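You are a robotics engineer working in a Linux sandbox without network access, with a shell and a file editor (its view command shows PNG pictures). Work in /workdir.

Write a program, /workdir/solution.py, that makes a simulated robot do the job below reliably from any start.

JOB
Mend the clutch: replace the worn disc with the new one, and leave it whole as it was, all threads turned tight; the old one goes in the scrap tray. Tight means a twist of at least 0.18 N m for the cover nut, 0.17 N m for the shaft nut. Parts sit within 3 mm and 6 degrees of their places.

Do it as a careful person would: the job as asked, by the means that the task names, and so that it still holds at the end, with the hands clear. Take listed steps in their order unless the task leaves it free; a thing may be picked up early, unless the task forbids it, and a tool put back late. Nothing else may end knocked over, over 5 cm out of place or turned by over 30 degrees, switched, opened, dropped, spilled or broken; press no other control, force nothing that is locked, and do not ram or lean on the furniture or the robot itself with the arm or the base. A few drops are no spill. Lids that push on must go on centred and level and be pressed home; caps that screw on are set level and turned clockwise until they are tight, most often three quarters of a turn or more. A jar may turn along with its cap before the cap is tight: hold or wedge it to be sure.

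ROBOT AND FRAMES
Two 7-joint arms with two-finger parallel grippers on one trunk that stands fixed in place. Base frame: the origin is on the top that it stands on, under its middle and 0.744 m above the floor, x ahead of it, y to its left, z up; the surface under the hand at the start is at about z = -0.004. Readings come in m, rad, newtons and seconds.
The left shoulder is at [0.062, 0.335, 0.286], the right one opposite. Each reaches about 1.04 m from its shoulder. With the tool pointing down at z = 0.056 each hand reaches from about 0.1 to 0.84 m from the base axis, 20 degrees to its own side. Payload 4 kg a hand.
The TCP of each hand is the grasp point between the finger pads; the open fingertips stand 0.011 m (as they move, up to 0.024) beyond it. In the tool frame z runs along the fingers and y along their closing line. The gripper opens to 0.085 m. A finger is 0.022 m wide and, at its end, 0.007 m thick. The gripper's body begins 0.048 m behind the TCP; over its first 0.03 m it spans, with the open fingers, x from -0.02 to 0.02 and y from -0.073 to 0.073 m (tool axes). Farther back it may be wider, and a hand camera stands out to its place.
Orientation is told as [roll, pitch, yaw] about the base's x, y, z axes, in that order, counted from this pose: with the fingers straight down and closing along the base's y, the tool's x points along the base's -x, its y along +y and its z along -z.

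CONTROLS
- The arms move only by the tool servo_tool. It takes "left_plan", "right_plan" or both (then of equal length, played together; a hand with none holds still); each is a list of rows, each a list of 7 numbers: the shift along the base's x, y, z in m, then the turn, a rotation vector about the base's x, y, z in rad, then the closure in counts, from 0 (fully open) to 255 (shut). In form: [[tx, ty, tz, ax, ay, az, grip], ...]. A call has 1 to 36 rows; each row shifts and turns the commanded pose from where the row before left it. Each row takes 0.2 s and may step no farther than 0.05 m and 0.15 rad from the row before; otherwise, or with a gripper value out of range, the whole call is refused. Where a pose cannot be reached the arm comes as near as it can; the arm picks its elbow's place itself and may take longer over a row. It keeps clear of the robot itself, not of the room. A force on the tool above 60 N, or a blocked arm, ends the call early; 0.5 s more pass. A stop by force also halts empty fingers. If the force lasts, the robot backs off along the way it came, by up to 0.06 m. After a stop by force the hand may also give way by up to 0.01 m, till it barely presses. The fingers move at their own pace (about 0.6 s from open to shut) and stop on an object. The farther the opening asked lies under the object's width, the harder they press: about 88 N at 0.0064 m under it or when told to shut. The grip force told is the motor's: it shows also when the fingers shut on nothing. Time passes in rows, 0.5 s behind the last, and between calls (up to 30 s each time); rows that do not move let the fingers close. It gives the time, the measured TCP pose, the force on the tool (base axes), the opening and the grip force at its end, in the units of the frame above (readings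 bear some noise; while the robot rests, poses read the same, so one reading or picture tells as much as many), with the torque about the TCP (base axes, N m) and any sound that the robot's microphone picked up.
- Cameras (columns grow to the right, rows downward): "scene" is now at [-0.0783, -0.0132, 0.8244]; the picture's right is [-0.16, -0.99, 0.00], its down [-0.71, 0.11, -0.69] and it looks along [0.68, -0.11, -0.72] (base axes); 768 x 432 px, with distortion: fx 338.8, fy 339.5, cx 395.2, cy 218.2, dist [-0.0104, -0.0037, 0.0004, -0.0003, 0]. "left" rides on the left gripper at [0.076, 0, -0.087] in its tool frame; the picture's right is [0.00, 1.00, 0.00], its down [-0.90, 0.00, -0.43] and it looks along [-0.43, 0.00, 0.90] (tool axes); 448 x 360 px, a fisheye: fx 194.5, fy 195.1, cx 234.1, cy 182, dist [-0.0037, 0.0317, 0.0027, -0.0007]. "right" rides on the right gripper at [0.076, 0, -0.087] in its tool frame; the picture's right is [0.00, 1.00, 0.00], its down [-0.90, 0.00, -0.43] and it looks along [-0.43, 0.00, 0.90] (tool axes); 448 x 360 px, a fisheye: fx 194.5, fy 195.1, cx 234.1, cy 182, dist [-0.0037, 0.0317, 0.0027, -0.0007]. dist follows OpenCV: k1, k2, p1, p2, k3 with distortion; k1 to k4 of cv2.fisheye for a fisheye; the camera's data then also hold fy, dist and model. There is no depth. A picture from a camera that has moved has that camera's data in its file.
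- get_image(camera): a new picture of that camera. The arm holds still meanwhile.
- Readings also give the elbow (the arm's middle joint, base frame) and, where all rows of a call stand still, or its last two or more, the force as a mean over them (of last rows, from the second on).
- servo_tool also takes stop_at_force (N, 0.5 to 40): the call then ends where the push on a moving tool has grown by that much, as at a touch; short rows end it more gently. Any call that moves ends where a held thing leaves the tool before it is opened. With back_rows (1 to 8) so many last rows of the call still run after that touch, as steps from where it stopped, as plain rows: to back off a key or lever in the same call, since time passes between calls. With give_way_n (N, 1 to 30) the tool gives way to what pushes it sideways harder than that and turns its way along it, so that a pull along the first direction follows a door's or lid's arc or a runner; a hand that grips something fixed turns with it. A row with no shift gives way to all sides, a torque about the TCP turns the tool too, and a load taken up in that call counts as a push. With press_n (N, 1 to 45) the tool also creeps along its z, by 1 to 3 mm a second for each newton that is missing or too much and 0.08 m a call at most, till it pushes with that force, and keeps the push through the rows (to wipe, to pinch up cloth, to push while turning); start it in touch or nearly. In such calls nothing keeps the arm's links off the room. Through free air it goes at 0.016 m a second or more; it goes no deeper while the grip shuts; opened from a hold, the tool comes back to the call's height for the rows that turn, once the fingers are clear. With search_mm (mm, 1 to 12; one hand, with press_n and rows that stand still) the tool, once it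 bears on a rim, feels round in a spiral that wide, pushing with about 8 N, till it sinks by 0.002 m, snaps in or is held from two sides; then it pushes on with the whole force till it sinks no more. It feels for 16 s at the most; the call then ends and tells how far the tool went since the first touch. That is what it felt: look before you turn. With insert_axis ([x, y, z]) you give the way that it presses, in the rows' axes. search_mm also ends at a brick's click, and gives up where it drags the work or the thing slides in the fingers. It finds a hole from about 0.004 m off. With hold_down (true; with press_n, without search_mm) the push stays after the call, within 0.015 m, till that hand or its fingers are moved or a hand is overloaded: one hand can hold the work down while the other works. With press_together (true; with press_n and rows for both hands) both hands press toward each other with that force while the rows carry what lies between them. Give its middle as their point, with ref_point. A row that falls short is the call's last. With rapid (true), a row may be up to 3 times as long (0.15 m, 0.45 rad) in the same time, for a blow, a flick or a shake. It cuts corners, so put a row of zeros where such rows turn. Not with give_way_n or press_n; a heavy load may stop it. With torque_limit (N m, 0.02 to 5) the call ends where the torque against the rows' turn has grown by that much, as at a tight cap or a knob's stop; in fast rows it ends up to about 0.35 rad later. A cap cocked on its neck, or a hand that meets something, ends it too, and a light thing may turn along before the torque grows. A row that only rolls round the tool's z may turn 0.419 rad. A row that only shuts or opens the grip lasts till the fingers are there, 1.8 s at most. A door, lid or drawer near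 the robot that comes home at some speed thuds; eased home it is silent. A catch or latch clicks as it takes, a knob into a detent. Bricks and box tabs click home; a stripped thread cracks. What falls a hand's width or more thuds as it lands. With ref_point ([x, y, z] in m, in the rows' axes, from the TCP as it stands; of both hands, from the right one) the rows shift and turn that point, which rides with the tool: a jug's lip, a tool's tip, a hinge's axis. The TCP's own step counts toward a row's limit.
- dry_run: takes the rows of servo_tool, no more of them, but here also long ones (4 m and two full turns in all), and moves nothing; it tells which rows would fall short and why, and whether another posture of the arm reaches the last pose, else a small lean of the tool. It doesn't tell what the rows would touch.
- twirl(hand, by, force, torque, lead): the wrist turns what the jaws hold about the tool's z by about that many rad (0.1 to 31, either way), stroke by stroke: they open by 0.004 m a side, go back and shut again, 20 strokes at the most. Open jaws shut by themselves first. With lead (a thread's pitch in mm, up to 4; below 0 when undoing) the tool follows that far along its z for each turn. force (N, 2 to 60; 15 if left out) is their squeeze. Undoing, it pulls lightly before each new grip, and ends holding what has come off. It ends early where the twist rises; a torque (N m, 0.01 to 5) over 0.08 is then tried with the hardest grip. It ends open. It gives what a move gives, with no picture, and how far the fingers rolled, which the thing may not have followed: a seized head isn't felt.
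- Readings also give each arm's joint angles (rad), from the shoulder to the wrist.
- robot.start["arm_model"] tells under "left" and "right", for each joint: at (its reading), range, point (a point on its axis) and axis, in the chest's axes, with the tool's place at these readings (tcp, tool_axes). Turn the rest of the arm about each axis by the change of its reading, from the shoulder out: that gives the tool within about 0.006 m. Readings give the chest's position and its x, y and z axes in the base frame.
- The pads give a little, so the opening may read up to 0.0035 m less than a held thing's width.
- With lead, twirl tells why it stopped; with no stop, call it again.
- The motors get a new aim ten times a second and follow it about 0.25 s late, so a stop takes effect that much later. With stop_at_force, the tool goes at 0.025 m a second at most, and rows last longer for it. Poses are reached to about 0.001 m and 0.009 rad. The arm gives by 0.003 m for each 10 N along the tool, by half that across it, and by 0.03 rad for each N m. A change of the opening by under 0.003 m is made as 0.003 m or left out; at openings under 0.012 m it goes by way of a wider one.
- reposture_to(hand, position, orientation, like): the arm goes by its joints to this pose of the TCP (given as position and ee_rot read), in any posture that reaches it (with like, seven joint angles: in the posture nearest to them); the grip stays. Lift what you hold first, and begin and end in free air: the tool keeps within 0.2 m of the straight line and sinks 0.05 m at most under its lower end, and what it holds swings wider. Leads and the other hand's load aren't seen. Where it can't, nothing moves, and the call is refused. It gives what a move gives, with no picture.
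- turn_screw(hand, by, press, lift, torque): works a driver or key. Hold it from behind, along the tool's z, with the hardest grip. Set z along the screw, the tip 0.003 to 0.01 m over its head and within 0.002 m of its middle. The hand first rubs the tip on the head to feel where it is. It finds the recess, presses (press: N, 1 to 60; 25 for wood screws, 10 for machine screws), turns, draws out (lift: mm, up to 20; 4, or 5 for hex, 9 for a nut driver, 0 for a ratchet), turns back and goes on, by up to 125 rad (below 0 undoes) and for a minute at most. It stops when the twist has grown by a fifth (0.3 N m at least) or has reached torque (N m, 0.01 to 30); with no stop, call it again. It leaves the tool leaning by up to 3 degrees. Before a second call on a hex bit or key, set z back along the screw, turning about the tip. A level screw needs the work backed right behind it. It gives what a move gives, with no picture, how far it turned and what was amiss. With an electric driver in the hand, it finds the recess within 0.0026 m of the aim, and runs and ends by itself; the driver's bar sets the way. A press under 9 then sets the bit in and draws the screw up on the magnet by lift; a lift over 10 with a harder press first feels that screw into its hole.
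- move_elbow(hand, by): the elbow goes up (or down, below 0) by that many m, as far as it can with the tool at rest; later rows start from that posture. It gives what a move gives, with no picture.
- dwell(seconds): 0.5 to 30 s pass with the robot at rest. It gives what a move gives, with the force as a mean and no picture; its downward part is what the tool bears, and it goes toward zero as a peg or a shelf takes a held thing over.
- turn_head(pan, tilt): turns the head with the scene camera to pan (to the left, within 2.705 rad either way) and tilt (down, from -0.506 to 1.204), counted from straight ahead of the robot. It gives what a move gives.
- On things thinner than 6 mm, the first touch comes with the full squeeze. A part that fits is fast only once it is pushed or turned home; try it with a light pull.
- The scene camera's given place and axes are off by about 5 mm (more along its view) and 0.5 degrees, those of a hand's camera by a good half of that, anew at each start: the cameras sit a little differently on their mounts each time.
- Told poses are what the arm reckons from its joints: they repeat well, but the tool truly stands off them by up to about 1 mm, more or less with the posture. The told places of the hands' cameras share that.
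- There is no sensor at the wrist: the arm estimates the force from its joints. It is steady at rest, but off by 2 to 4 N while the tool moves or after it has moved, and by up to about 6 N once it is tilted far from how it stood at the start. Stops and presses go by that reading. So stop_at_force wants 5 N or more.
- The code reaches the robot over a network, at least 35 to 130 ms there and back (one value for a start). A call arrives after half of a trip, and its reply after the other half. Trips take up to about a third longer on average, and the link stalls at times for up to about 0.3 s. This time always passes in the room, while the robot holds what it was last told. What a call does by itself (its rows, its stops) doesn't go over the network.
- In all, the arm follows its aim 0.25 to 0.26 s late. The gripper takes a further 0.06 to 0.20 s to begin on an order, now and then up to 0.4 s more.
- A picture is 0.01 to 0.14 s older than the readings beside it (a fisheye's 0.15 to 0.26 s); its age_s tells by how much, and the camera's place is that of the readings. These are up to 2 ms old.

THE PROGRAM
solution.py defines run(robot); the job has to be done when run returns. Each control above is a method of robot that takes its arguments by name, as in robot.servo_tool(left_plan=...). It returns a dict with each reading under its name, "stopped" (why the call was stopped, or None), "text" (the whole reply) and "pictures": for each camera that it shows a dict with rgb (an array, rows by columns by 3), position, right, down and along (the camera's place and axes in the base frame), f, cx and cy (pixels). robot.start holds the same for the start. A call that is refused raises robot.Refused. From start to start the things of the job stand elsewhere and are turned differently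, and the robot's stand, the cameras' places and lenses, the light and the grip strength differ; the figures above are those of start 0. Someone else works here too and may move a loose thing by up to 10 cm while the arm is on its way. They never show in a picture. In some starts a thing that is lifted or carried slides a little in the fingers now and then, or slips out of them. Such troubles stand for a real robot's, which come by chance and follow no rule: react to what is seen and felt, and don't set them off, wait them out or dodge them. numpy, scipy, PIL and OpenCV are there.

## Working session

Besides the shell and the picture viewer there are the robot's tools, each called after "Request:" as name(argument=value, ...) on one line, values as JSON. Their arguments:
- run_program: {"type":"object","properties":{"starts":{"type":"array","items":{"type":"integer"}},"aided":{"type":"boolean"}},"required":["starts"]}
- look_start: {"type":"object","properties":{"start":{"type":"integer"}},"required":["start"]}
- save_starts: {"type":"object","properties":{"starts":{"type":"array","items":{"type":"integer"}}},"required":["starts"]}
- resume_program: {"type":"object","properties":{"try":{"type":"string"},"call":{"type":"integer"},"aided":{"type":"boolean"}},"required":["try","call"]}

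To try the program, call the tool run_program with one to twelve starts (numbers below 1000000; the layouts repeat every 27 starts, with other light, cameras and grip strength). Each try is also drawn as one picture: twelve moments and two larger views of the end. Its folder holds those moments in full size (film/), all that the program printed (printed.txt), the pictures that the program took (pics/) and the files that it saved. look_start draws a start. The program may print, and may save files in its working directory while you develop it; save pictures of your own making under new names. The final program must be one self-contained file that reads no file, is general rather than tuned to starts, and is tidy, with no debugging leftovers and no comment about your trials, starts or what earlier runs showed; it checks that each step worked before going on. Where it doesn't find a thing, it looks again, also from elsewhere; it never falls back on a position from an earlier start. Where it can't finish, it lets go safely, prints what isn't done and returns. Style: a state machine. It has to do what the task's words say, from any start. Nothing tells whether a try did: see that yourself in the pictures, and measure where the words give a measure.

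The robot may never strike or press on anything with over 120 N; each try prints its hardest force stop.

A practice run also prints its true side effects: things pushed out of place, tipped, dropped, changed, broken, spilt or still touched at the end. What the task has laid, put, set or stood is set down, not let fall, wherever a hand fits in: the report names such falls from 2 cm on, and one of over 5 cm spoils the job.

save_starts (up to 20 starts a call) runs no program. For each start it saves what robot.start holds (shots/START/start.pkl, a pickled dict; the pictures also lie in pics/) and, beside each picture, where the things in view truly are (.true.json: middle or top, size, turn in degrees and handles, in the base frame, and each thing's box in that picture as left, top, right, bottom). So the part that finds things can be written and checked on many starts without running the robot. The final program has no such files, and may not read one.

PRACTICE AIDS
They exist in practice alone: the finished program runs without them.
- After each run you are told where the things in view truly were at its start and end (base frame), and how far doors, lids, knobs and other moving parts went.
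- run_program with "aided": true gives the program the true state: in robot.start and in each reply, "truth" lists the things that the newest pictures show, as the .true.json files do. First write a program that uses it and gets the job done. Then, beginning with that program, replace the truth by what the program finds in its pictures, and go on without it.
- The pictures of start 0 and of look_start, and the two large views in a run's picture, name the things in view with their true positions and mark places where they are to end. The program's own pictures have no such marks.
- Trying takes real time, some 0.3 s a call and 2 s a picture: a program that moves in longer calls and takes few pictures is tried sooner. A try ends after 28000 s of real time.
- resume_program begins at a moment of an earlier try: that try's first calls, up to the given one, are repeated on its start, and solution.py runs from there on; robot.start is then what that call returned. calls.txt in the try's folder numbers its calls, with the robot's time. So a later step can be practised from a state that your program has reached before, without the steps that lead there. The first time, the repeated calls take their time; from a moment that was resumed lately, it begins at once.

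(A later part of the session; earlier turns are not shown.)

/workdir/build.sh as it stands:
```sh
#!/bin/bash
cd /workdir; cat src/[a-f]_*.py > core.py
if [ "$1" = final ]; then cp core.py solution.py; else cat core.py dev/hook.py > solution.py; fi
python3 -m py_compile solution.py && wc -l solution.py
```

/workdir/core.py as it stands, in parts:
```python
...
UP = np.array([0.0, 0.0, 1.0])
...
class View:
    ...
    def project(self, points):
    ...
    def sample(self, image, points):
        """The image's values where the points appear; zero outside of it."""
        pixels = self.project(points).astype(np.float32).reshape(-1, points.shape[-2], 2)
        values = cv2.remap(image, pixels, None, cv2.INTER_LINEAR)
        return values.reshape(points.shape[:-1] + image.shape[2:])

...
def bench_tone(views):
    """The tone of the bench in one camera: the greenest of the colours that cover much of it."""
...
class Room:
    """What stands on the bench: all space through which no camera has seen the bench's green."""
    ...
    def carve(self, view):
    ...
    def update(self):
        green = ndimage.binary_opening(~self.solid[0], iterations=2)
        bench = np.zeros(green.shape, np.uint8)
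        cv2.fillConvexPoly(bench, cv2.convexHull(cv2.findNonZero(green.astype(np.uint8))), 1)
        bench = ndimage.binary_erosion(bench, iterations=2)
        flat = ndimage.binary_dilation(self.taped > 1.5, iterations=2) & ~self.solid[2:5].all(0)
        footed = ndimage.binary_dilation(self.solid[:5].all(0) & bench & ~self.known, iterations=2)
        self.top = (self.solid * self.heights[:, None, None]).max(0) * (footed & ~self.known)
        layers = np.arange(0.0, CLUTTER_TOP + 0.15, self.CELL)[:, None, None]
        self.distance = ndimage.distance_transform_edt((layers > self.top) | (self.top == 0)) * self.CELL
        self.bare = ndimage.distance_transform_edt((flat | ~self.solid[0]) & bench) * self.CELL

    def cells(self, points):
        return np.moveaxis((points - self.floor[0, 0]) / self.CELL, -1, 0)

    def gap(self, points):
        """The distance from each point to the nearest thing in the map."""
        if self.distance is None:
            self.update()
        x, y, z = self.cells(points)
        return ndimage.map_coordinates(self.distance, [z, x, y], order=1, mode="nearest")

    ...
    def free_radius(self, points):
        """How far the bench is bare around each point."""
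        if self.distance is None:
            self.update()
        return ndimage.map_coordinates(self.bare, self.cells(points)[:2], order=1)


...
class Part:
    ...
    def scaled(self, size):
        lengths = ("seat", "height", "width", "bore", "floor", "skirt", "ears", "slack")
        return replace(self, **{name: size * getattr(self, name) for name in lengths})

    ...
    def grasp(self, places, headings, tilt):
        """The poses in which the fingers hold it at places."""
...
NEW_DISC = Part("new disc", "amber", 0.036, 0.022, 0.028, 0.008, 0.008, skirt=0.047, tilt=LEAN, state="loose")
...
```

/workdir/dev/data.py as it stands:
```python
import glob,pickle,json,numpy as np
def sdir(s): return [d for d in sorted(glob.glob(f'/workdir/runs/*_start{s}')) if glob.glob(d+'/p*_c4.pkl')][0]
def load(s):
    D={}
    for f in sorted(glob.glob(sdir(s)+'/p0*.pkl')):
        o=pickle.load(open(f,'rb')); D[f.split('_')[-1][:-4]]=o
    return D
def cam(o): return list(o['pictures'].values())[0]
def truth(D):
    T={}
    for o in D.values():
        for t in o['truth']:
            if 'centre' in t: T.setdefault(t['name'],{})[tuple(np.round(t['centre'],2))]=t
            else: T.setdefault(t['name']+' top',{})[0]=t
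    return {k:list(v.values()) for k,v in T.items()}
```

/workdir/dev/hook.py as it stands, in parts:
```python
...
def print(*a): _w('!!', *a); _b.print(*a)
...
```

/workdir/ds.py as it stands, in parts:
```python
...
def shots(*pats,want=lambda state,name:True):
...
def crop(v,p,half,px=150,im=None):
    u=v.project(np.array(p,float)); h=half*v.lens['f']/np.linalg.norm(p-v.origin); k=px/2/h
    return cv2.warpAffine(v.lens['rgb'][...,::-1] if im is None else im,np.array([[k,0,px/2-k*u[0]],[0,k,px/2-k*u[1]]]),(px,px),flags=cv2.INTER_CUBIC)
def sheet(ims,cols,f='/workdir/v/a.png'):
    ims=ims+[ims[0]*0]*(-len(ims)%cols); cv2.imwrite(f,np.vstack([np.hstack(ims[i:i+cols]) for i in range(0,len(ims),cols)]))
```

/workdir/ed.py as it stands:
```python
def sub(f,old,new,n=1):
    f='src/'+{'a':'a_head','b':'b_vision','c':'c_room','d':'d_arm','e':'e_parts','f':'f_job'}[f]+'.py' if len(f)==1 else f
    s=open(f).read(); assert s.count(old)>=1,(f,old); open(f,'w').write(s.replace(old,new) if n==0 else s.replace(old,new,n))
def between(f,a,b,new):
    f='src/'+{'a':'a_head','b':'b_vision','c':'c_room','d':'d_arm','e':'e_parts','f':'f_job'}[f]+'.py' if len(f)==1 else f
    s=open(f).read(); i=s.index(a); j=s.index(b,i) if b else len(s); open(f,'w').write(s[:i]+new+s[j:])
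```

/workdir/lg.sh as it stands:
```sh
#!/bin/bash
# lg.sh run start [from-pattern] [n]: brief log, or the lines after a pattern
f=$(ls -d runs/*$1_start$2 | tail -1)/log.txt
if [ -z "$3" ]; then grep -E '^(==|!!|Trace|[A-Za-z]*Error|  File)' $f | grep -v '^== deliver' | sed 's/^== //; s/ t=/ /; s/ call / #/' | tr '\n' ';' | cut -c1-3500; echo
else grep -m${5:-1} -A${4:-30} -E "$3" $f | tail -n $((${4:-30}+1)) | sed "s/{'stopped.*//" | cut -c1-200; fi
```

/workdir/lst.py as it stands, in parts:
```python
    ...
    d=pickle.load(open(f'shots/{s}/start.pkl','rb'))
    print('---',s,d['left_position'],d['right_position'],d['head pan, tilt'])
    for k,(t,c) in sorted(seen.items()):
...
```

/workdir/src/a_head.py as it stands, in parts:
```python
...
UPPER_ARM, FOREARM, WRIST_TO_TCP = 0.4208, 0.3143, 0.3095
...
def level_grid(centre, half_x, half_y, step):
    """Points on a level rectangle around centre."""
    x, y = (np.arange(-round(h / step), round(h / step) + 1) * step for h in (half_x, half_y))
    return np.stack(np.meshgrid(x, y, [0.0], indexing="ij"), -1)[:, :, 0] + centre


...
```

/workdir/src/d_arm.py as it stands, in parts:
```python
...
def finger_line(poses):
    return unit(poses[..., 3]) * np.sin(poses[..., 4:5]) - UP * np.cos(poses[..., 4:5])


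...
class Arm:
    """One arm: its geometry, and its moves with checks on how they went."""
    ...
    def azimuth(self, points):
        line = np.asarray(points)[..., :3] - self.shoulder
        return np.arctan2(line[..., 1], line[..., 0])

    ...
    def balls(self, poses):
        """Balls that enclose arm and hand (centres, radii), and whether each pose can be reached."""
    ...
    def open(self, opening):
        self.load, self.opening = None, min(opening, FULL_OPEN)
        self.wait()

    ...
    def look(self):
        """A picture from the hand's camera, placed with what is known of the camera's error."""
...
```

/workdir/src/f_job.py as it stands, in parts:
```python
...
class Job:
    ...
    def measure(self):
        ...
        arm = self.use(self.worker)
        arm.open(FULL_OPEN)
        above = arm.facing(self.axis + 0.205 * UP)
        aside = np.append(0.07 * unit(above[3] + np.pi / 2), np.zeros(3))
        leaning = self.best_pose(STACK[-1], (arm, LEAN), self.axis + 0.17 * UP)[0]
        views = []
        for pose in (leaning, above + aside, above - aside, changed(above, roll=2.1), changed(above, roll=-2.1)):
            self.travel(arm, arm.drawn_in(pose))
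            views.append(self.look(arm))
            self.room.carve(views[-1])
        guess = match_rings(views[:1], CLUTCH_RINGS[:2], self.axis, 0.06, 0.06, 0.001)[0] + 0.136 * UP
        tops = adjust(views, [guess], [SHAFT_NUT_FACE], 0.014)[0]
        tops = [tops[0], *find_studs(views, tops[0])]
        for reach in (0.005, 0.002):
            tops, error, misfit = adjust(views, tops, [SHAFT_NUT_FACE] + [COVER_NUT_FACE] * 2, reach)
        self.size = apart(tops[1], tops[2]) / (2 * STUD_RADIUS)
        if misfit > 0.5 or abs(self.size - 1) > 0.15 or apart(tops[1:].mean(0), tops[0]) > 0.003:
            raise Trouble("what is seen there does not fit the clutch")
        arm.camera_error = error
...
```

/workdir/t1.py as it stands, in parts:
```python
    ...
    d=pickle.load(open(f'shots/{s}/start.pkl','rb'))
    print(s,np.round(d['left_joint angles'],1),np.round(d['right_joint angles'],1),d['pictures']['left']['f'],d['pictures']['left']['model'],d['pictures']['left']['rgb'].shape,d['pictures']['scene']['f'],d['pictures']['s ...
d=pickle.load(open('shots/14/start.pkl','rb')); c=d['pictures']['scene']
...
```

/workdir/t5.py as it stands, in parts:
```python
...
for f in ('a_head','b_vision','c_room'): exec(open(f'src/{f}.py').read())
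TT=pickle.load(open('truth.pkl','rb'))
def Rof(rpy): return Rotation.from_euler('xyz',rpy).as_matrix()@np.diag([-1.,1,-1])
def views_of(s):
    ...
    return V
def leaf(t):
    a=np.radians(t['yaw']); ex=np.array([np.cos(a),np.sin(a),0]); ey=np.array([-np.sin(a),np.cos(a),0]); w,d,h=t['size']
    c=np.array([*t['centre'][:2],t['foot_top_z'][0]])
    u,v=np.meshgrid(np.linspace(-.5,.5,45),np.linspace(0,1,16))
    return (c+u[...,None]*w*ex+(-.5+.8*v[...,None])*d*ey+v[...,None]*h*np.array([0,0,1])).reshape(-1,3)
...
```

```bash
cd /workdir && cat moved.py; bash lg.sh 016 7 '^== pick_up shaft nut' 22; grep -A10 '^#226 ' runs/016_start3/log.txt | cut -c1-170; python3 - <<'E'
import pickle
st,rec=pickle.load(open('runs/016_start7/rec.pkl','rb'))
last=None
for i,(n,k,o) in enumerate(rec):
    for t in o.get('truth',[]):
        if t['name']=='eyelet bar':
            if t!=last and (last is None or abs(t['centre'][0]-last['centre'][0])+abs(t['centre'][1]-last['centre'][1])>.002): print(i+1,{a:b for a,b in t.items() if a!='box'})
            last=t
print(sorted({t['name'] for n,k,o in rec for t in o.get('truth',[])}))
E
```

```text
"""when did things that are not at hand move?"""
import pickle,numpy as np,sys,glob,re
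for f in sorted(sum([glob.glob(f'runs/{a}*/rec.pkl') for a in sys.argv[1:]],[])):
    st,rec=pickle.load(open(f,'rb')); last={}; ev=[]
    states=[(int(m[2]),m[1]) for m in re.finditer(r'^== (.*) t=\d+ call (\d+)',open(f[:-7]+'log.txt').read(),re.M)]
    for i,(n,k,o) in enumerate(rec):
        if n!='servo_tool': continue
        h='left' if 'left_plan' in k else 'right'; p=np.array(o[h+'_position']); S=[s for c,s in states if c<=i][-1]
        now={}
        for t in o.get('truth',[]):
            if 'centre' in t: now.setdefault(t['name'],[]).append(np.array([*t['centre'],t['tilt']/1000]))
        for name,cs in now.items():
            if name in last and len(last[name])==len(cs) and rec[i-1][0]!='get_image':
                for c in cs:
                    d=min(np.linalg.norm(c-b) for b in last[name])
                    if .0035<d<.3 and not (o[h+'_finger_force']>5 and np.linalg.norm((c[:3]-p)[:2])<.025): ev.append('#%d %s: %s %.0f t%.0f'%(i+1,S,name,d*1000,c[3]*1000))
        last=now
    print(f.split('/')[1],'; '.join(ev[:10]))
== pick_up shaft nut t=1423 call 859
  .. route ('left', 0.0, None)
#860 l > [303.4 177.8 177.4] F1,-0,-0 Tz-0.01 w85.1 g0 T[604 -120 -2] y94 t0
#861 l z149.9 > [302.7 178.3 327.1] F0,-0,-1 Tz-0.08 w85.1 g0
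#862 l [244.7 -253.0 0.2] r0.40 > [548.1 -75.3 327.8] F0,0,-1 Tz-0.04 w85.1 g0
#863 l [55.8 -47.0 -247.3] > [603.1 -122.1 80.1] F1,-2,0 Tz0.03 w85.1 g0
#864 l > [603.3 -122.1 80.5] F1,-2,0 Tz0.03 w85.1 g0
#865 pic 48 left
  .. match_rings [601.5 -119.9 -2.1] 1.18
  .. find [604.8 -120.6 -2.1]
#866 l > [603.2 -122.1 80.4] F1,-2,0 Tz0.03 w52.4 g0
#867 l [1.4 1.3 -38.8] > [604.8 -120.9 40.6] F1,-0,0 Tz0.06 w52.4 g0
#868 l z-16.0 stop_a=7.0> [605.5 -121.3 27.7] F0,-1,3 Tz0.13 w52.4 g1
#869 l > [605.4 -121.3 27.6] F0,-0,3 Tz0.13 w52.4 g0
#870 l z0.4 r-1.57 > [606.0 -120.3 27.5] F1,2,3 Tz0.00 w52.4 g0
#871 l > [604.6 -120.3 25.9] F1,-2,-0 Tz-0.03 w31.9 g61
#872 l > [604.7 -120.6 25.8] F1,-2,-1 Tz-0.02 w52.4 g0 T[604 -121 -2] y94 t0
#873 l [-0.6 0.2 -1.0] r1.57 > [604.4 -120.6 24.4] F2,-0,-0 Tz-0.02 w52.4 g0
#874 l > [604.4 -120.5 24.6] F2,-1,0 Tz-0.01 w31.9 g61 T[605 -120 -2] y94 t0
  .. centre_on [604.4 -120.5 25.4] from [604.8 -120.6 25.4]
#875 l > [604.4 -120.5 24.6] F1,-0,0 Tz0.00 w31.9 g61
#876 pic 49 left
  .. seen_in_hand [1.7 -0.2 26.7] offset [0.0 -0.1 26.7]
#226 pic 21 right
  .. seen_in_hand [-1.4 0.3 36.2] offset [-0.1 -0.2 36.2]
#227 r z11.4 stop_a=25> [682.3 -201.0 104.9] F-1,-1,1 Tz-0.08 w24.4 g38 T[682 -200 69] y59 t0
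== deliver cover nut t=407 call 227
== park cover nut t=407 call 227
#228 r [-13.6 -3.0 249.5] > [668.2 -203.6 353.8] F-0,0,2 Tz0.07 w24.4 g39 T[668 -203 318] y59 t0
#229 r [-469.4 474.2 -0.4] r-1.50 > [199.6 270.5 353.5] F-1,-0,-1 Tz-0.10 w24.4 g38 T[199 271 317] y-28 t0
#230 r [16.5 73.2 -268.8] > [215.6 344.5 84.7] F0,1,0 Tz0.10 w23.9 g38 T[215 344 49] y-29 t0
#231 r z-27.2 > [216.2 343.5 58.9] F0,-1,2 Tz0.06 w23.9 g39 T[215 343 23] y-29 t0
#232 r z-40.0 stop_a=6> [215.4 343.6 41.9] F-1,0,2 Tz0.16 w23.9 g38 T[215 343 6] y-29 t1 stopped in row 6: TOUCH
#233 r > [215.4 343.6 41.8] F-1,0,2 Tz0.18 w39.2 g0 T[214 343 1] y-29 t11
36 {'name': 'eyelet bar', 'centre': [0.637, -0.096, 0.008], 'size': [0.185, 0.014, 0.019], 'yaw': 84.0, 'tilt': 0, 'foot_top_z': [-0.002, 0.017]}
144 {'name': 'eyelet bar', 'centre': [0.64, -0.095, 0.008], 'size': [0.185, 0.014, 0.019], 'yaw': 85.0, 'tilt': 0, 'foot_top_z': [-0.002, 0.017]}
870 {'name': 'eyelet bar', 'centre': [0.646, -0.13, 0.008], 'size': [0.185, 0.014, 0.019], 'yaw': 58.0, 'tilt': 0, 'foot_top_z': [-0.002, 0.017]}
871 {'name': 'eyelet bar', 'centre': [0.642, -0.128, 0.008], 'size': [0.185, 0.014, 0.019], 'yaw': 57.0, 'tilt': 0, 'foot_top_z': [-0.002, 0.017]}
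872 {'name': 'eyelet bar', 'centre': [0.648, -0.132, 0.008], 'size': [0.185, 0.014, 0.019], 'yaw': 59.0, 'tilt': 0, 'foot_top_z': [-0.002, 0.017]}
['beehive spring', 'belt pulley', 'button fly sample', 'clutch cover', 'clutch spring', 'cone adapter', 'cover nut', 'disc board', 'eyelet bar', 'felt washer', 'leaflet', 'mast block', 'new disc', 'overlock cone', 'pocket sample', 'sample rest', 'scrap tray', 'seat bush', 'shaft nut', 'spacer collar', 'spring board', 'square mast', 'tension disc', 'tension nut', 'thread guide arm', 'thread reel', 'thread stand base', 'waistband patch', 'worn disc', 'zip sample']
```

```bash
cd /workdir && python3 - <<'E'
import pickle,numpy as np
st,rec=pickle.load(open('runs/016_start3/rec.pkl','rb'))
for i in (100,231,233,234,236):
  for t in rec[i][2].get('truth',[]):
    if 'centre' in t and np.hypot(t['centre'][0]-.215,t['centre'][1]-.344)<.12: print(i+1,{a:b for a,b in t.items() if a!='box'})
E
grep -m1 size runs/016_start3/log.txt | cut -c1-60; grep parking_spot runs/016_start3/log.txt
cat > t7.py <<'E'
from ds import *
ims=[]
for v in shots('016_start3',want=lambda s,n:s=='survey'):
    p=np.array([.215,.344,0.]); u=v.project(p)
    if 0<u[0]<v.seen.shape[1] and 0<u[1]<v.seen.shape[0]: ims.append((np.linalg.norm(v.origin-p),crop(v,p,.12,300)))
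sheet([i for d,i in sorted(ims,key=lambda x:x[0])[:4]],4)
E
python3 t7.py
```

```text
232 {'name': 'cover nut', 'centre': [0.215, 0.343, 0.016], 'size': [0.025, 0.025, 0.02], 'yaw': -29.0, 'tilt': 1, 'foot_top_z': [0.006, 0.026]}
232 {'name': 'tension disc', 'centre': [0.218, 0.26, 0.013], 'size': [0.031, 0.031, 0.004], 'yaw': -95.0, 'tilt': 0, 'foot_top_z': [0.012, 0.015]}
232 {'name': 'tension disc', 'centre': [0.279, 0.255, 0.013], 'size': [0.031, 0.031, 0.004], 'yaw': -95.0, 'tilt': 0, 'foot_top_z': [0.012, 0.015]}
232 {'name': 'disc board', 'centre': [0.279, 0.255, 0.004], 'size': [0.186, 0.186, 0.021], 'yaw': -95.0, 'tilt': 0, 'foot_top_z': [-0.006, 0.015]}
234 {'name': 'cover nut', 'centre': [0.214, 0.343, 0.014], 'size': [0.025, 0.025, 0.02], 'yaw': -29.0, 'tilt': 11, 'foot_top_z': [0.001, 0.027]}
234 {'name': 'tension disc', 'centre': [0.218, 0.26, 0.013], 'size': [0.031, 0.031, 0.004], 'yaw': -95.0, 'tilt': 0, 'foot_top_z': [0.012, 0.015]}
234 {'name': 'tension disc', 'centre': [0.279, 0.255, 0.013], 'size': [0.031, 0.031, 0.004], 'yaw': -95.0, 'tilt': 0, 'foot_top_z': [0.012, 0.015]}
234 {'name': 'disc board', 'centre': [0.279, 0.255, 0.004], 'size': [0.186, 0.186, 0.021], 'yaw': -95.0, 'tilt': 0, 'foot_top_z': [-0.006, 0.015]}
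235 {'name': 'cover nut', 'centre': [0.214, 0.343, 0.014], 'size': [0.025, 0.025, 0.02], 'yaw': -29.0, 'tilt': 11, 'foot_top_z': [0.001, 0.027]}
235 {'name': 'tension disc', 'centre': [0.218, 0.26, 0.013], 'size': [0.031, 0.031, 0.004], 'yaw': -95.0, 'tilt': 0, 'foot_top_z': [0.012, 0.015]}
235 {'name': 'tension disc', 'centre': [0.279, 0.255, 0.013], 'size': [0.031, 0.031, 0.004], 'yaw': -95.0, 'tilt': 0, 'foot_top_z': [0.012, 0.015]}
235 {'name': 'disc board', 'centre': [0.279, 0.255, 0.004], 'size': [0.186, 0.186, 0.021], 'yaw': -95.0, 'tilt': 0, 'foot_top_z': [-0.006, 0.015]}
237 {'name': 'cover nut', 'centre': [0.214, 0.343, 0.014], 'size': [0.025, 0.025, 0.02], 'yaw': -29.0, 'tilt': 11, 'foot_top_z': [0.001, 0.027]}
237 {'name': 'tension disc', 'centre': [0.218, 0.26, 0.013], 'size': [0.031, 0.031, 0.004], 'yaw': -95.0, 'tilt': 0, 'foot_top_z': [0.012, 0.015]}
237 {'name': 'tension disc', 'centre': [0.279, 0.255, 0.013], 'size': [0.031, 0.031, 0.004], 'yaw': -95.0, 'tilt': 0, 'foot_top_z': [0.012, 0.015]}
237 {'name': 'disc board', 'centre': [0.279, 0.255, 0.004], 'size': [0.186, 0.186, 0.021], 'yaw': -95.0, 'tilt': 0, 'foot_top_z': [-0.006, 0.015]}
  size 0.946 [675.8 -276.4 -5.6] [1.2 -0.6 -0.8 -4.7 -1.1 3.
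  .. parking_spot ('cover', '[755.8 -456.4]')
  .. parking_spot ('pulley', '[655.8 -556.4]')
  .. parking_spot ('shaft nut', '[715.8 -596.4]')
  .. parking_spot ('spacer', '[615.8 -456.4]')
  .. parking_spot ('cover nut', '[215.8 343.6]')
  .. parking_spot ('cover nut', '[595.8 -616.4]')
  .. parking_spot ('spring', '[875.8 -276.4]')Traceback (most recent call last):
  File "/workdir/t7.py", line 6, in <module>
    sheet([i for d,i in sorted(ims,key=lambda x:x[0])[:4]],4)
    ~~~~~^^^^^^^^^^^^^^^^^^^^^^^^^^^^^^^^^^^^^^^^^^^^^^^^^^^^
  File "/workdir/ds.py", line 34, in sheet
    ims=ims+[ims[0]*0]*(-len(ims)%cols); cv2.imwrite(f,np.vstack([np.hstack(ims[i:i+cols]) for i in range(0,len(ims),cols)]))
             ~~~^^^
IndexError: list index out of range
```

View /workdir/v/a.png

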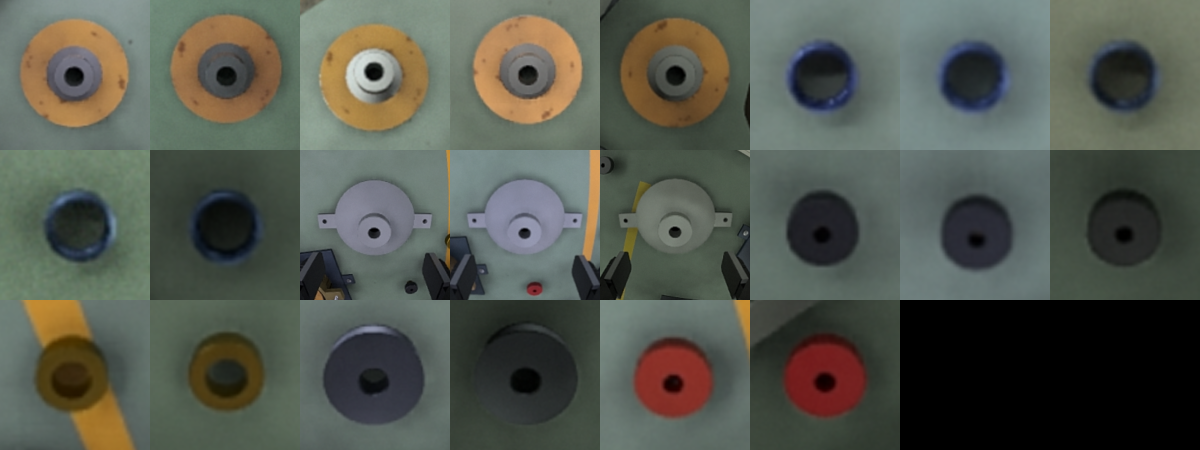

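```bash
cd /workdir && cat > t7.py <<'E'
from ds import *
ims=[]
for v in shots('016_start3',want=lambda s,n:s in('survey','measure')):
    p=np.array([.215,.32,0.]); u=v.project(p)
    if 0<u[0]<v.seen.shape[1] and 0<u[1]<v.seen.shape[0]:
        b=v.sample(v.masks['bench'],level_grid(p,.02,.02,.004)).mean()
        ims.append((-b,crop(v,p,.2,240),crop(v,p,.2,240,im=np.dstack([v.masks['bench']*255]*3).astype('uint8')),v.cam,v.call))
ims=sorted(ims,key=lambda x:x[0]); print([(round(-i[0],2),i[3],i[4]) for i in ims]); ims=ims[:5]
sheet([i[1] for i in ims]+[i[2] for i in ims],5)
E
python3 t7.py
```

```text
[(np.float32(0.01), 'right', 32), (np.float32(0.0), 'right', 64), (np.float32(0.0), 'scene', 8), (np.float32(0.0), 'scene', 10), (np.float32(0.0), 'left', 14), (np.float32(0.0), 'left', 23), (np.float32(0.0), 'left', 26), (np.float32(0.0), 'right', 35), (np.float32(0.0), 'right', 38), (np.float32(0.0), 'right', 41), (np.float32(0.0), 'right', 44), (np.float32(0.0), 'right', 51), (np.float32(0.0), 'right', 55), (np.float32(0.0), 'right', 58)]
```

View /workdir/v/a.png

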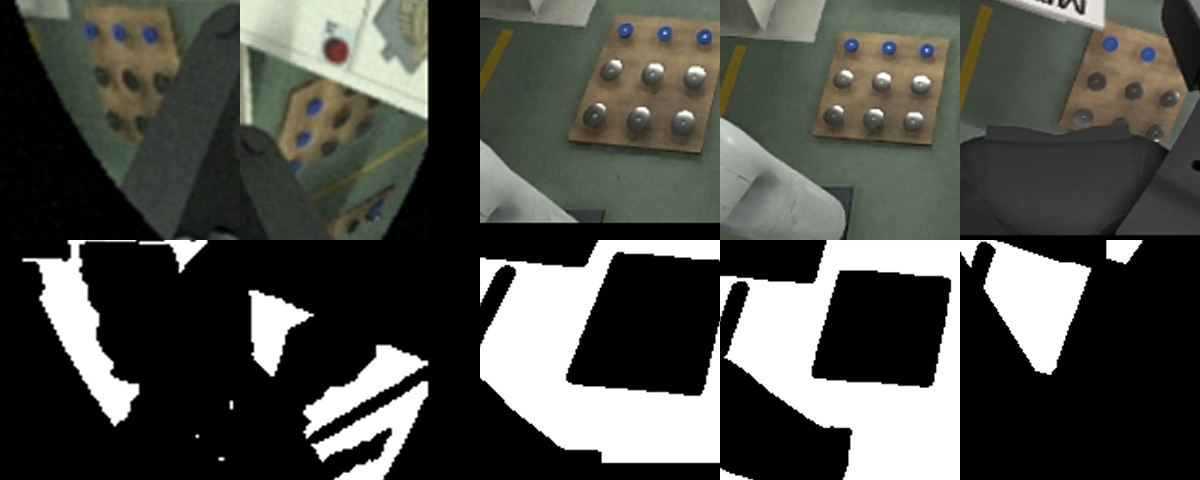

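```bash
cd /workdir && cat > t7.py <<'E'
import sys,pickle; sys.path.insert(0,'dev')
from data import load,cam
exec(open('core.py').read())
TT=pickle.load(open('truth.pkl','rb'))
src=open('t5.py').read(); exec(src[src.index('def Rof'):src.index('DISC=')])
for s in range(0,27,2):
    T=TT[s]; V={k:v for k,v in views_of(s).items() if k[0]!='c'}
    z0=T['new disc'][0]['foot_top_z'][0]
    G=level_grid([.5,0,z0],.5,.8,.004); lab=np.full(G.shape[:2],'tape',object)
    for name,ts in T.items():
        for t in ts:
            if 'centre' not in t: continue
            d=(G-np.array(t['centre']))@Rotation.from_rotvec(np.radians(t['yaw'])*UP).as_matrix()
            near=(abs(d[...,0])<t['size'][0]/2+.05)&(abs(d[...,1])<t['size'][1]/2+.05); lab[near&(lab=='tape')]='near'
            if t['size'][2]<.04: lab[(abs(d[...,0])<t['size'][0]/2)&(abs(d[...,1])<t['size'][1]/2)]=name
    votes=sum(v.sample(v.masks['amber'],G) for v in V.values())
    out={}
    for v in V.values():
        a,b,l=np.moveaxis(v.tone-bench_tone([w for w in V.values() if w.name==v.name]),-1,0)
        st=np.hypot(a-.09,b-.1).astype('f'); hue=np.degrees(np.arctan2(b-.1,a-.09)).astype('f')
        m=v.sample(cv2.erode(v.masks['amber'],np.ones((3,3))),G)>.99; m&=votes>2.5
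        S,H=v.sample(st,G),v.sample(hue,G)
        for n in set(lab[m]): out.setdefault(n,[]).append(np.stack([S[m&(lab==n)],H[m&(lab==n)]],1))
    print(s,'; '.join('%s s%.2f-%.2f h%.0f..%.0f'%(n[:10],*np.percentile(x[:,0],[10,90]),*np.percentile(x[:,1],[10,90])) for n,x in ((n,np.vstack(x)) for n,x in out.items()) if len(x)>250 and n not in('near','new disc')))
E
python3 t7.py
```

```text
0 tape s0.38-0.96 h-73..-62
2 tape s0.49-0.67 h-81..-78
4 tape s0.42-0.72 h-76..-72
6 mast block s0.30-0.42 h-65..-54; tape s0.45-1.11 h-76..-56
8 thread ree s0.35-0.65 h-52..-42; tape s0.62-1.13 h-75..-69
10 spring boa s0.33-0.43 h-65..-54; tape s0.44-1.02 h-75..-49
12 tape s0.34-0.69 h-63..-57
14 tape s0.34-0.63 h-74..-69
16 mast block s0.30-0.38 h-67..-58; tape s0.33-0.92 h-82..-46
18 spring boa s0.24-0.35 h-60..-54; tape s0.45-1.00 h-83..-47
20 tape s0.43-1.01 h-73..-67
22 tape s0.36-0.65 h-72..-69
24 spring boa s0.23-0.37 h-56..-44; tape s0.39-1.16 h-78..-47
26 spring boa s0.27-0.46 h-65..-54; tape s0.32-1.12 h-83..-45
```

```bash
cd /workdir && cat > rmap.py <<'E'
"""the map of a real run, with the true things"""
from ds import *
def room_of(run):
    room=Room(); T={}; V=[]
    for v in shots(run,want=lambda s,n:s in('survey','measure')):
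        room.carve(v); V.append(v)
        for t in v.truth: T[t['name'],tuple(np.round(t['centre'],2))]=t
    return room,list(T.values()),V
def draw(room,T,K=5):
    room.update()
    im=cv2.applyColorMap((room.top/.3*255).astype('uint8'),cv2.COLORMAP_JET); im[room.top==0]=(90,90,90); im[room.bare>0]=(0,0,0); im[(room.bare>0)&room.solid[0]]=(0,200,200)
    im=cv2.resize(im,None,fx=K,fy=K,interpolation=0); px=lambda p:tuple(int(c*K+K/2) for c in room.cells(np.array([p[0],p[1],0]))[1::-1])
    for t in T:
        if t['foot_top_z'][0]>.03: continue
        c=np.array([[-1,-1,0],[1,-1,0],[1,1,0],[-1,1,0]])*np.array(t['size'])/2@Rotation.from_rotvec(np.radians(t['yaw'])*UP).as_matrix().T+t['centre']
        cv2.polylines(im,[np.array([px(p) for p in c])],True,(255,255,255))
    return im[::-1,::-1][20:-60,60:-60]
if __name__=='__main__':
    room,T,V=room_of(sys.argv[1]); im=draw(room,T)
    if len(sys.argv)>2:
        p=np.array([*map(float,sys.argv[2:4]),0]); V=[v for v in V if v.sample(v.seen,p[None])[0]]
        V.sort(key=lambda v:np.linalg.norm(v.origin-p)); h=im.shape[0]//2
        im=np.hstack([im[:2*h],np.vstack([crop(v,p,.15,h) for v in (V[0],V[3])])])
    cv2.imwrite('v/a.png',im)
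E
python3 rmap.py 016_start7 .62 -.1
```

```text
(no output)
```

View /workdir/v/a.png

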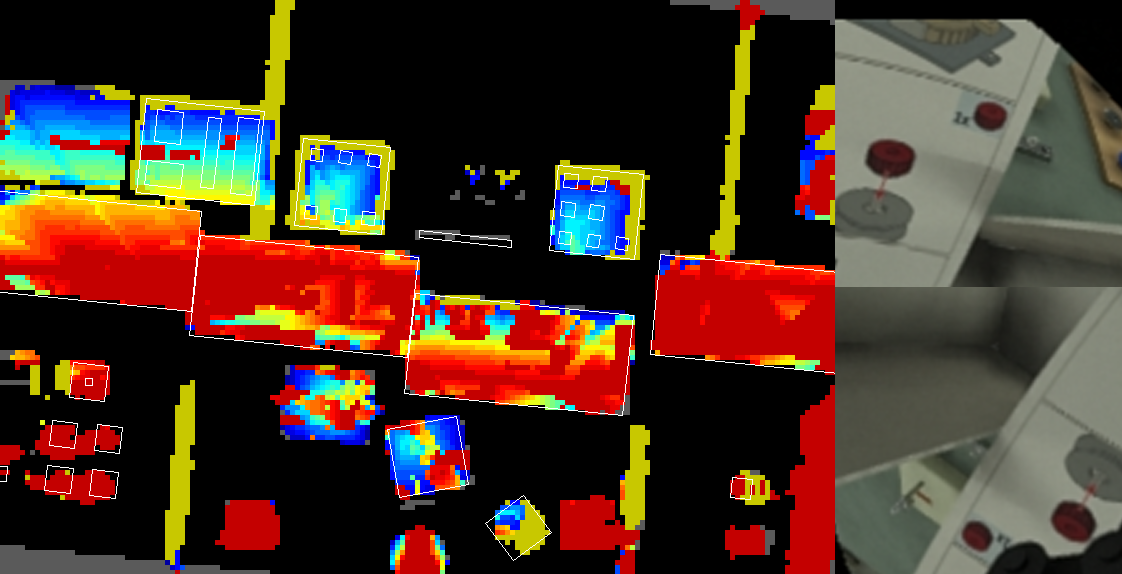

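```bash
cd /workdir && cat > t7.py <<'E'
from rmap import *
src=open('t5.py').read(); exec(src[src.index('def leaf'):src.index('DISC=')])
from scipy.spatial import cKDTree
room,T,V=room_of('016_start2'); cv2.imwrite('v/a.png',draw(room,T))
tree=cKDTree(np.vstack([leaf(t) for t in T if t['name']=='leaflet']))
class R: start={h+k:v for h in('left','right') for k,v in(('_position',[0,0,0]),('_ee_rot',[0,0,0]))}
arm=Arm(R,'left'); d=NEW_DISC.scaled(V[-1].size); p=np.array([.970,.155,-.0068])
np.set_printoptions(linewidth=200)
for tilt in(.68,.75,.85):
  for sw in(0,-15,15):
    P=d.grasp(p,arm.azimuth(p)+np.radians(sw),tilt); c,r,ok=arm.balls(P)
    w=P[:3]-WRIST_TO_TCP*finger_line(P)
    print(tilt,sw,ok,'span %.3f'%np.linalg.norm(w-arm.shoulder),'map',(1000*(room.gap(c)-r)).astype(int)[2:12],'true',(1000*(tree.query(c)[0]-r)).astype(int)[2:12])
print([ (t['centre'],t['size'],t['yaw']) for t in T if t['name']=='leaflet'])
st,rec=pickle.load(open('runs/016_start2/rec.pkl','rb'))
for i in(342,343,345): print([l for l in rec[i][2]['text'].split('\n') if 'lean' in l or 'short' in l],rec[i][2]['left_elbow'],rec[i][2]['left_joint angles'])
st,rec=pickle.load(open('runs/016_start3/rec.pkl','rb'))
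for i in(161,162,163,164): print(rec[i][2]['right_position'],[t['centre'] for t in rec[i][2]['truth'] if t['name']=='tension nut'])
st,rec=pickle.load(open('runs/016_start12/rec.pkl','rb'))
for i in(172,173,174,175): print(rec[i][2].get('right_position'),[t['centre'] for t in rec[i][2]['truth'] if t['name']=='belt pulley'])
E
python3 t7.py
```

```text
0.68 0 True span 0.719 map [33 23 12  7 -4  0 17 45 47 37] true [101 128  92  59  29  12  18  45  78 106]
0.68 -15 False span 0.728 map [ 32   9  -4  -8 -11   4  27  56  88  90] true [ 69 106  74  40  11   1  20  52  90 119]
0.68 15 False span 0.728 map [ 12  -3  -9  -9 -20  -9  14  22   0  -4] true [111 116  80  46  16   0  12  43  79 107]
0.75 0 True span 0.702 map [51 47 31 19  4 -1  8 31 48 33] true [112 145 109  74  42  17  10  29  61  88]
0.75 -15 True span 0.712 map [52 39 21  8  3  3 21 44 73 90] true [ 83 119  94  59  28   7  12  39  74 102]
0.75 15 True span 0.712 map [ 34  28  16   8  -7  -9   8  25   0 -21] true [125 137 100  65  33   8   5  28  62  89]
0.85 0 True span 0.681 map [64 63 42 24  5 -9 -7  9 30 35] true [121 154 121  84  49  16  -3   7  40  67]
0.85 -15 True span 0.692 map [66 58 36 18  9 -4  6 26 52 72] true [ 92 127 107  71  36   6  -2  19  54  82]
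0.85 15 True span 0.692 map [ 49  47  29  16  -3 -13  -7   7   9 -27] true [137 151 114  78  42  10  -8   7  41  68]
[([0.355, -0.771, 0.123], [0.412, 0.189, 0.26], -95.0), ([0.46, 0.585, 0.123], [0.412, 0.189, 0.26], 85.0), ([0.547, 0.096, 0.123], [0.412, 0.189, 0.26], -95.0), ([0.457, -0.336, 0.123], [0.412, 0.189, 0.26], 82.0)]
[] [0.479, 0.3469, 0.3181] [-0.028, 1.499, -0.323, 0.323, -0.4, 0.742, 1.04]
['the left forearm leant on something, up to 14 N'] [0.4801, 0.347, 0.3091] [-0.026, 1.522, -0.33, 0.302, -0.401, 0.735, 1.056]
['the left forearm leant on something, up to 14 N'] [0.4779, 0.3491, 0.327] [-0.031, 1.478, -0.321, 0.344, -0.394, 0.742, 1.031]
[0.6156, -0.4564, 0.0506] [[0.288, -0.316, 0.01], [0.293, -0.258, 0.01]]
[0.6157, -0.4571, 0.202] [[0.288, -0.316, 0.01], [0.293, -0.258, 0.01]]
[0.6826, -0.2018, 0.2031] [[0.298, -0.201, 0.01], [0.293, -0.258, 0.01]]
[0.6821, -0.2003, 0.1781] [[0.298, -0.201, 0.01], [0.293, -0.258, 0.01], [0.288, -0.316, 0.01]]
[0.7167, -0.5684, 0.0173] [[0.656, -0.529, 0.001]]
[0.7159, -0.5681, 0.048] [[0.656, -0.529, 0.001]]
[0.7156, -0.5683, 0.0476] [[0.627, -0.585, 0.001]]
[0.7165, -0.5681, 0.0471] [[0.627, -0.585, 0.001]]
```

View /workdir/v/a.png

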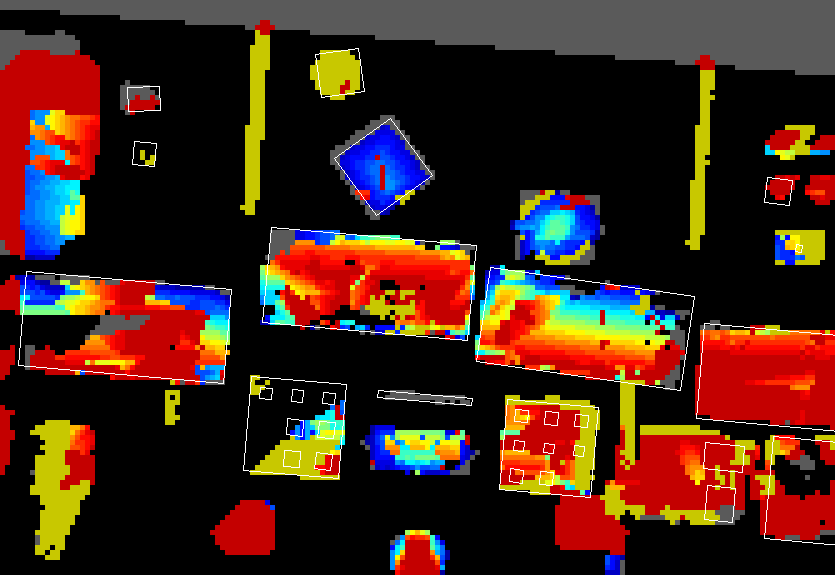

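```bash
cd /workdir && cat > t7.py <<'E'
from rmap import *
room,T,V=room_of('016_start2')
ims=[]
for v in V:
    n=0
    for t in T:
        if t['name'] in('leaflet','disc board','spring board'):
            G=level_grid(np.zeros(3),t['size'][0]/2-.03,t['size'][1]/2-.04,.01)@Rotation.from_rotvec(np.radians(t['yaw'])*UP).as_matrix().T+[*t['centre'][:2],0]
            n+=v.sample(cv2.erode(v.masks['bench'],np.ones((5,5))),G).sum()
    ims.append((n,v))
ims.sort(key=lambda x:-x[0]); print([(int(n),v.cam,v.call) for n,v in ims[:6]])
def two(v):
    a=v.lens['rgb'][...,::-1].copy(); b=a.copy(); b[v.masks['bench']>0,2]=255
    return cv2.resize(a,(448,360)),cv2.resize(b,(448,360))
x=[two(v) for n,v in ims[:3]]; sheet([a for a,b in x]+[b for a,b in x],3)
for c in('scene','left','right'): print(c,bench_tone([v for v in V if v.cam==c and v.state=='survey']))
E
python3 t7.py
```

```text
[(75, 'right', 58), (57, 'right', 64), (34, 'right', 55), (8, 'right', 51), (3, 'left', 23), (0, 'scene', 8)]
scene [-0.08820584 -0.10923286  4.936928  ]
left [-0.12057578 -0.09412462  4.9834213 ]
right [-0.06018765 -0.1648528   4.733421  ]
```

View /workdir/v/a.png

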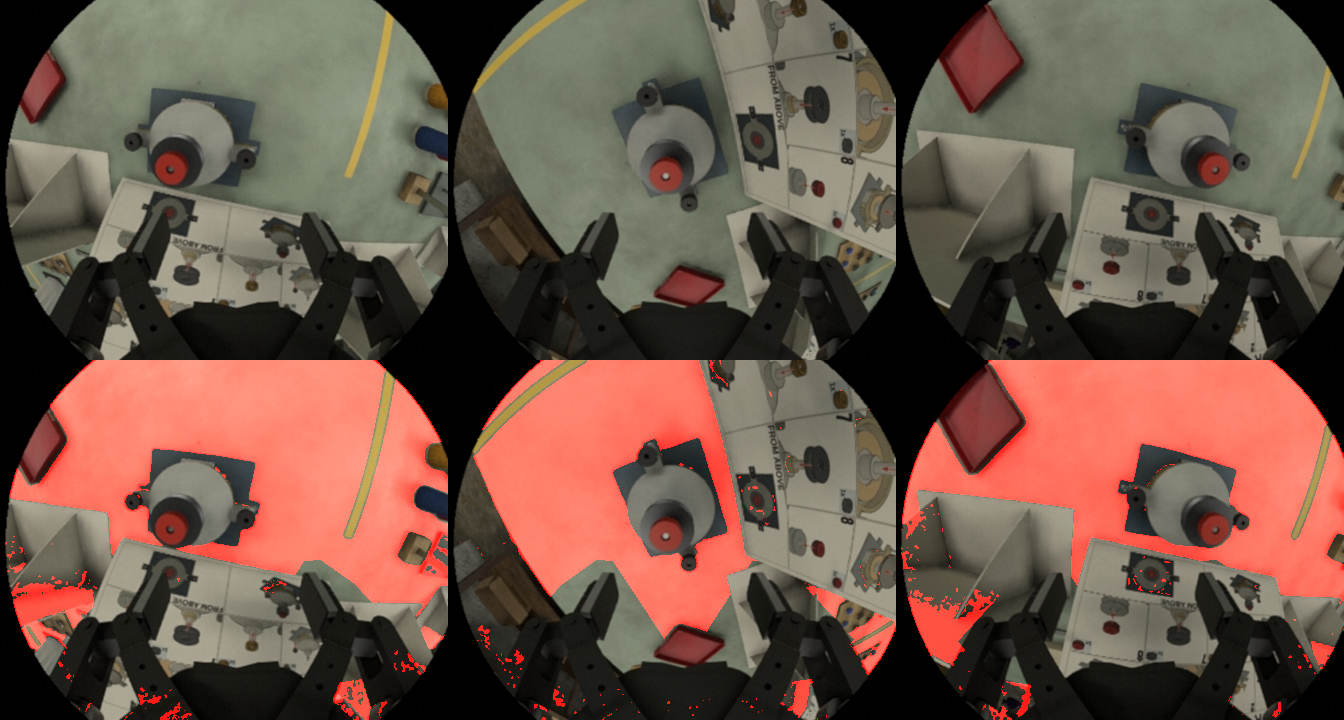

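```bash
cd /workdir && python3 - <<'E'
exec(open('ed.py').read())
sub('f','''            views.append(self.look(arm))
            self.room.carve(views[-1])
''','''            views.append(self.look(arm))
''')
sub('c','''        flat = ndimage.binary_dilation(self.taped > 1.5, iterations=2) & ~self.solid[2:5].all(0)
''','''        broad = ndimage.binary_dilation(ndimage.binary_erosion(self.solid[0], np.ones((5, 5))), np.ones((9, 9)))
        tape = ndimage.binary_dilation(self.taped > 1.5, iterations=2) & ~self.solid[2:5].all(0) & ~broad
''')
sub('c','(flat | ~self.solid[0])','(tape | ~self.solid[0])')
E
./build.sh; cat > t8.py <<'E'
import sys,pickle; sys.path.insert(0,'dev')
from data import load,cam
from rmap import *
TT=pickle.load(open('truth.pkl','rb'))
src=open('t5.py').read(); exec(src[src.index('def Rof'):src.index('DISC=')])
ims=[]
for s in map(int,sys.argv[1:]):
    T=[dict(t,name=k) for k,v in TT[s].items() for t in v if 'centre' in t]; room=Room()
    for k,v in views_of(s).items():
        if k[0]!='c': room.carve(v)
    room.update(); out=[]
    for t in T:
        if t['name'] in('leaflet',):
            g=room.gap(leaf(t)); 
            if g.max()>.01: out.append('leaf(%.2f,%.2f) gap %.0f'%(*t['centre'][:2],1000*g.max()))
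        elif t['foot_top_z'][0]<.03:
            G=level_grid(np.zeros(3),max(t['size'][0]/2-.01,0)*.8,max(t['size'][1]/2-.01,0)*.8,.005)@Rotation.from_rotvec(np.radians(t['yaw'])*UP).as_matrix().T+[*t['centre'][:2],0]
            f=room.free_radius(G).max(); g=room.gap(np.array([[*t['centre'][:2],t['foot_top_z'][1]]]))[0]
            if f>.012 or (g>.02 and t['foot_top_z'][1]>.04): out.append('%s(%.2f,%.2f) free %.0f gap %.0f'%(t['name'],*t['centre'][:2],1000*f,1000*g))
    print(s,'; '.join(out)); ims.append(draw(room,T,4))
sheet(ims[:4],2)
E
(python3 t8.py $(seq 14 26) > /tmp/b.txt &  python3 t8.py $(seq 0 13) > /tmp/a.txt; wait); cat /tmp/a.txt /tmp/b.txt | cut -c1-250;  python3 t8.py 2 3 7 12 >/dev/null
```

```text
1371 solution.py
0 
1 leaf(0.53,0.03) gap 11; thread reel(0.70,0.52) free 35 gap 8
2 leaf(0.46,-0.34) gap 13; leaf(0.46,0.58) gap 17; leaf(0.55,0.10) gap 20; thread reel(0.81,0.55) free 102 gap 71
3 leaf(0.48,0.59) gap 12; leaf(0.57,0.10) gap 11
4 leaf(0.38,0.57) gap 15; leaf(0.52,0.10) gap 11
5 leaf(0.47,-0.30) gap 11; leaf(0.53,0.14) gap 14
6 leaf(0.41,0.62) gap 13
7 leaf(0.48,-0.69) gap 23
8 leaf(0.56,0.07) gap 11; thread reel(0.84,0.51) free 30 gap 4
9 leaf(0.39,0.59) gap 20
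10 thread reel(0.70,0.52) free 13 gap 0
11 leaf(0.48,-0.34) gap 11; leaf(0.44,0.61) gap 17; leaf(0.55,0.12) gap 15
12 leaf(0.46,0.62) gap 17; leaf(0.56,0.13) gap 10
13 leaf(0.44,-0.34) gap 63; leaf(0.42,0.58) gap 50; leaf(0.53,0.10) gap 27; eyelet bar(0.30,-0.02) free 29 gap 54
14 leaf(0.47,-0.34) gap 13; leaf(0.42,0.58) gap 45; eyelet bar(0.31,-0.02) free 29 gap 58
15 thread reel(0.83,0.55) free 18 gap 0
16 leaf(0.55,0.13) gap 11
17 leaf(0.52,-0.38) gap 14; leaf(0.35,0.53) gap 19; leaf(0.53,0.07) gap 12
18 leaf(0.51,0.05) gap 15; thread reel(0.69,0.54) free 12 gap 0; overlock cone(0.83,-0.73) free 32 gap 5
19 leaf(0.38,0.53) gap 15; leaf(0.53,0.05) gap 15; thread reel(0.72,0.53) free 34 gap 6
20 leaf(0.52,0.08) gap 10; thread reel(0.75,0.55) free 17 gap 0
21 leaf(0.43,0.02) gap 11
22 leaf(0.40,0.57) gap 14; leaf(0.53,0.09) gap 13; thread reel(0.75,0.56) free 15 gap 0
23 leaf(0.54,0.12) gap 13
24 leaf(0.36,0.50) gap 11; thread reel(0.70,0.51) free 16 gap 0; patch bundle(0.81,0.53) free 19 gap 0
25 
26 leaf(0.52,0.05) gap 14; thread reel(0.71,0.54) free 21 gap 0
```

View /workdir/v/a.png

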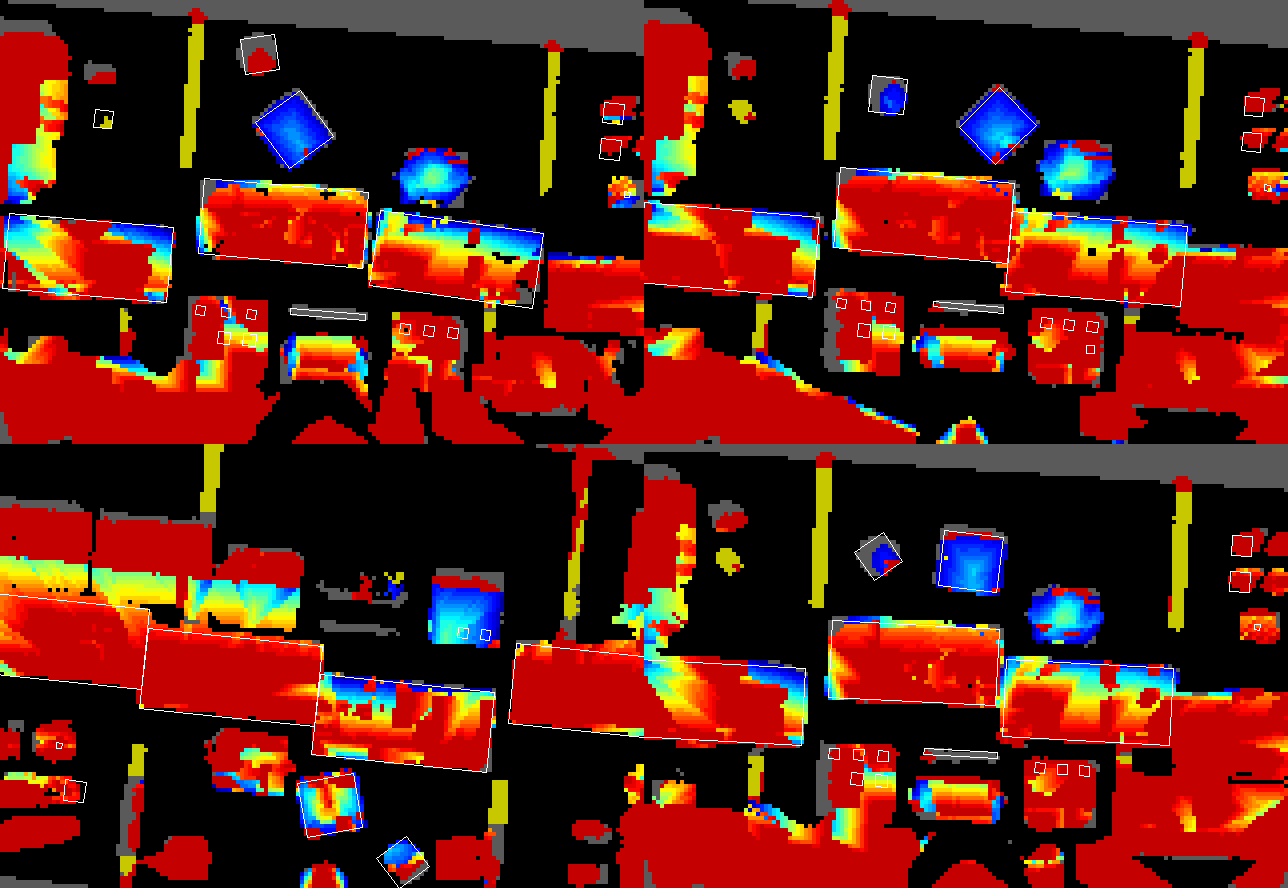

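```bash
cd /workdir && cat > t7.py <<'E'
import sys,pickle; sys.path.insert(0,'dev')
from data import load,cam
from rmap import *
TT=pickle.load(open('truth.pkl','rb'))
src=open('t5.py').read(); exec(src[src.index('def Rof'):src.index('DISC=')])
ims=[]
for s in (13,14,7,9,2):
  P=np.vstack([leaf(t) for t in TT[s]['leaflet']])
  for k,v in views_of(s).items():
    if k[0]!='c': ims.append((v.sample(cv2.erode(v.masks['bench'],np.ones((7,7))),P).sum(),v,s,k))
ims.sort(key=lambda x:-x[0]); print([(int(n),s,k) for n,v,s,k in ims[:8]])
def two(v):
    a=v.lens['rgb'][...,::-1].copy(); b=a.copy(); b[v.masks['bench']>0,2]=255
    return cv2.resize(a,(400,320)),cv2.resize(b,(400,320))
x=[two(v[1]) for v in ims[:3]]; sheet([a for a,b in x]+[b for a,b in x],3)
E
python3 t7.py
```

```text
[(600, 13, 'scene'), (352, 14, 'scene'), (85, 7, 'scene'), (68, 2, 'scene'), (5, 9, 'scene'), (0, 14, 'l1'), (0, 14, 'l0'), (0, 7, 'l2')]
```

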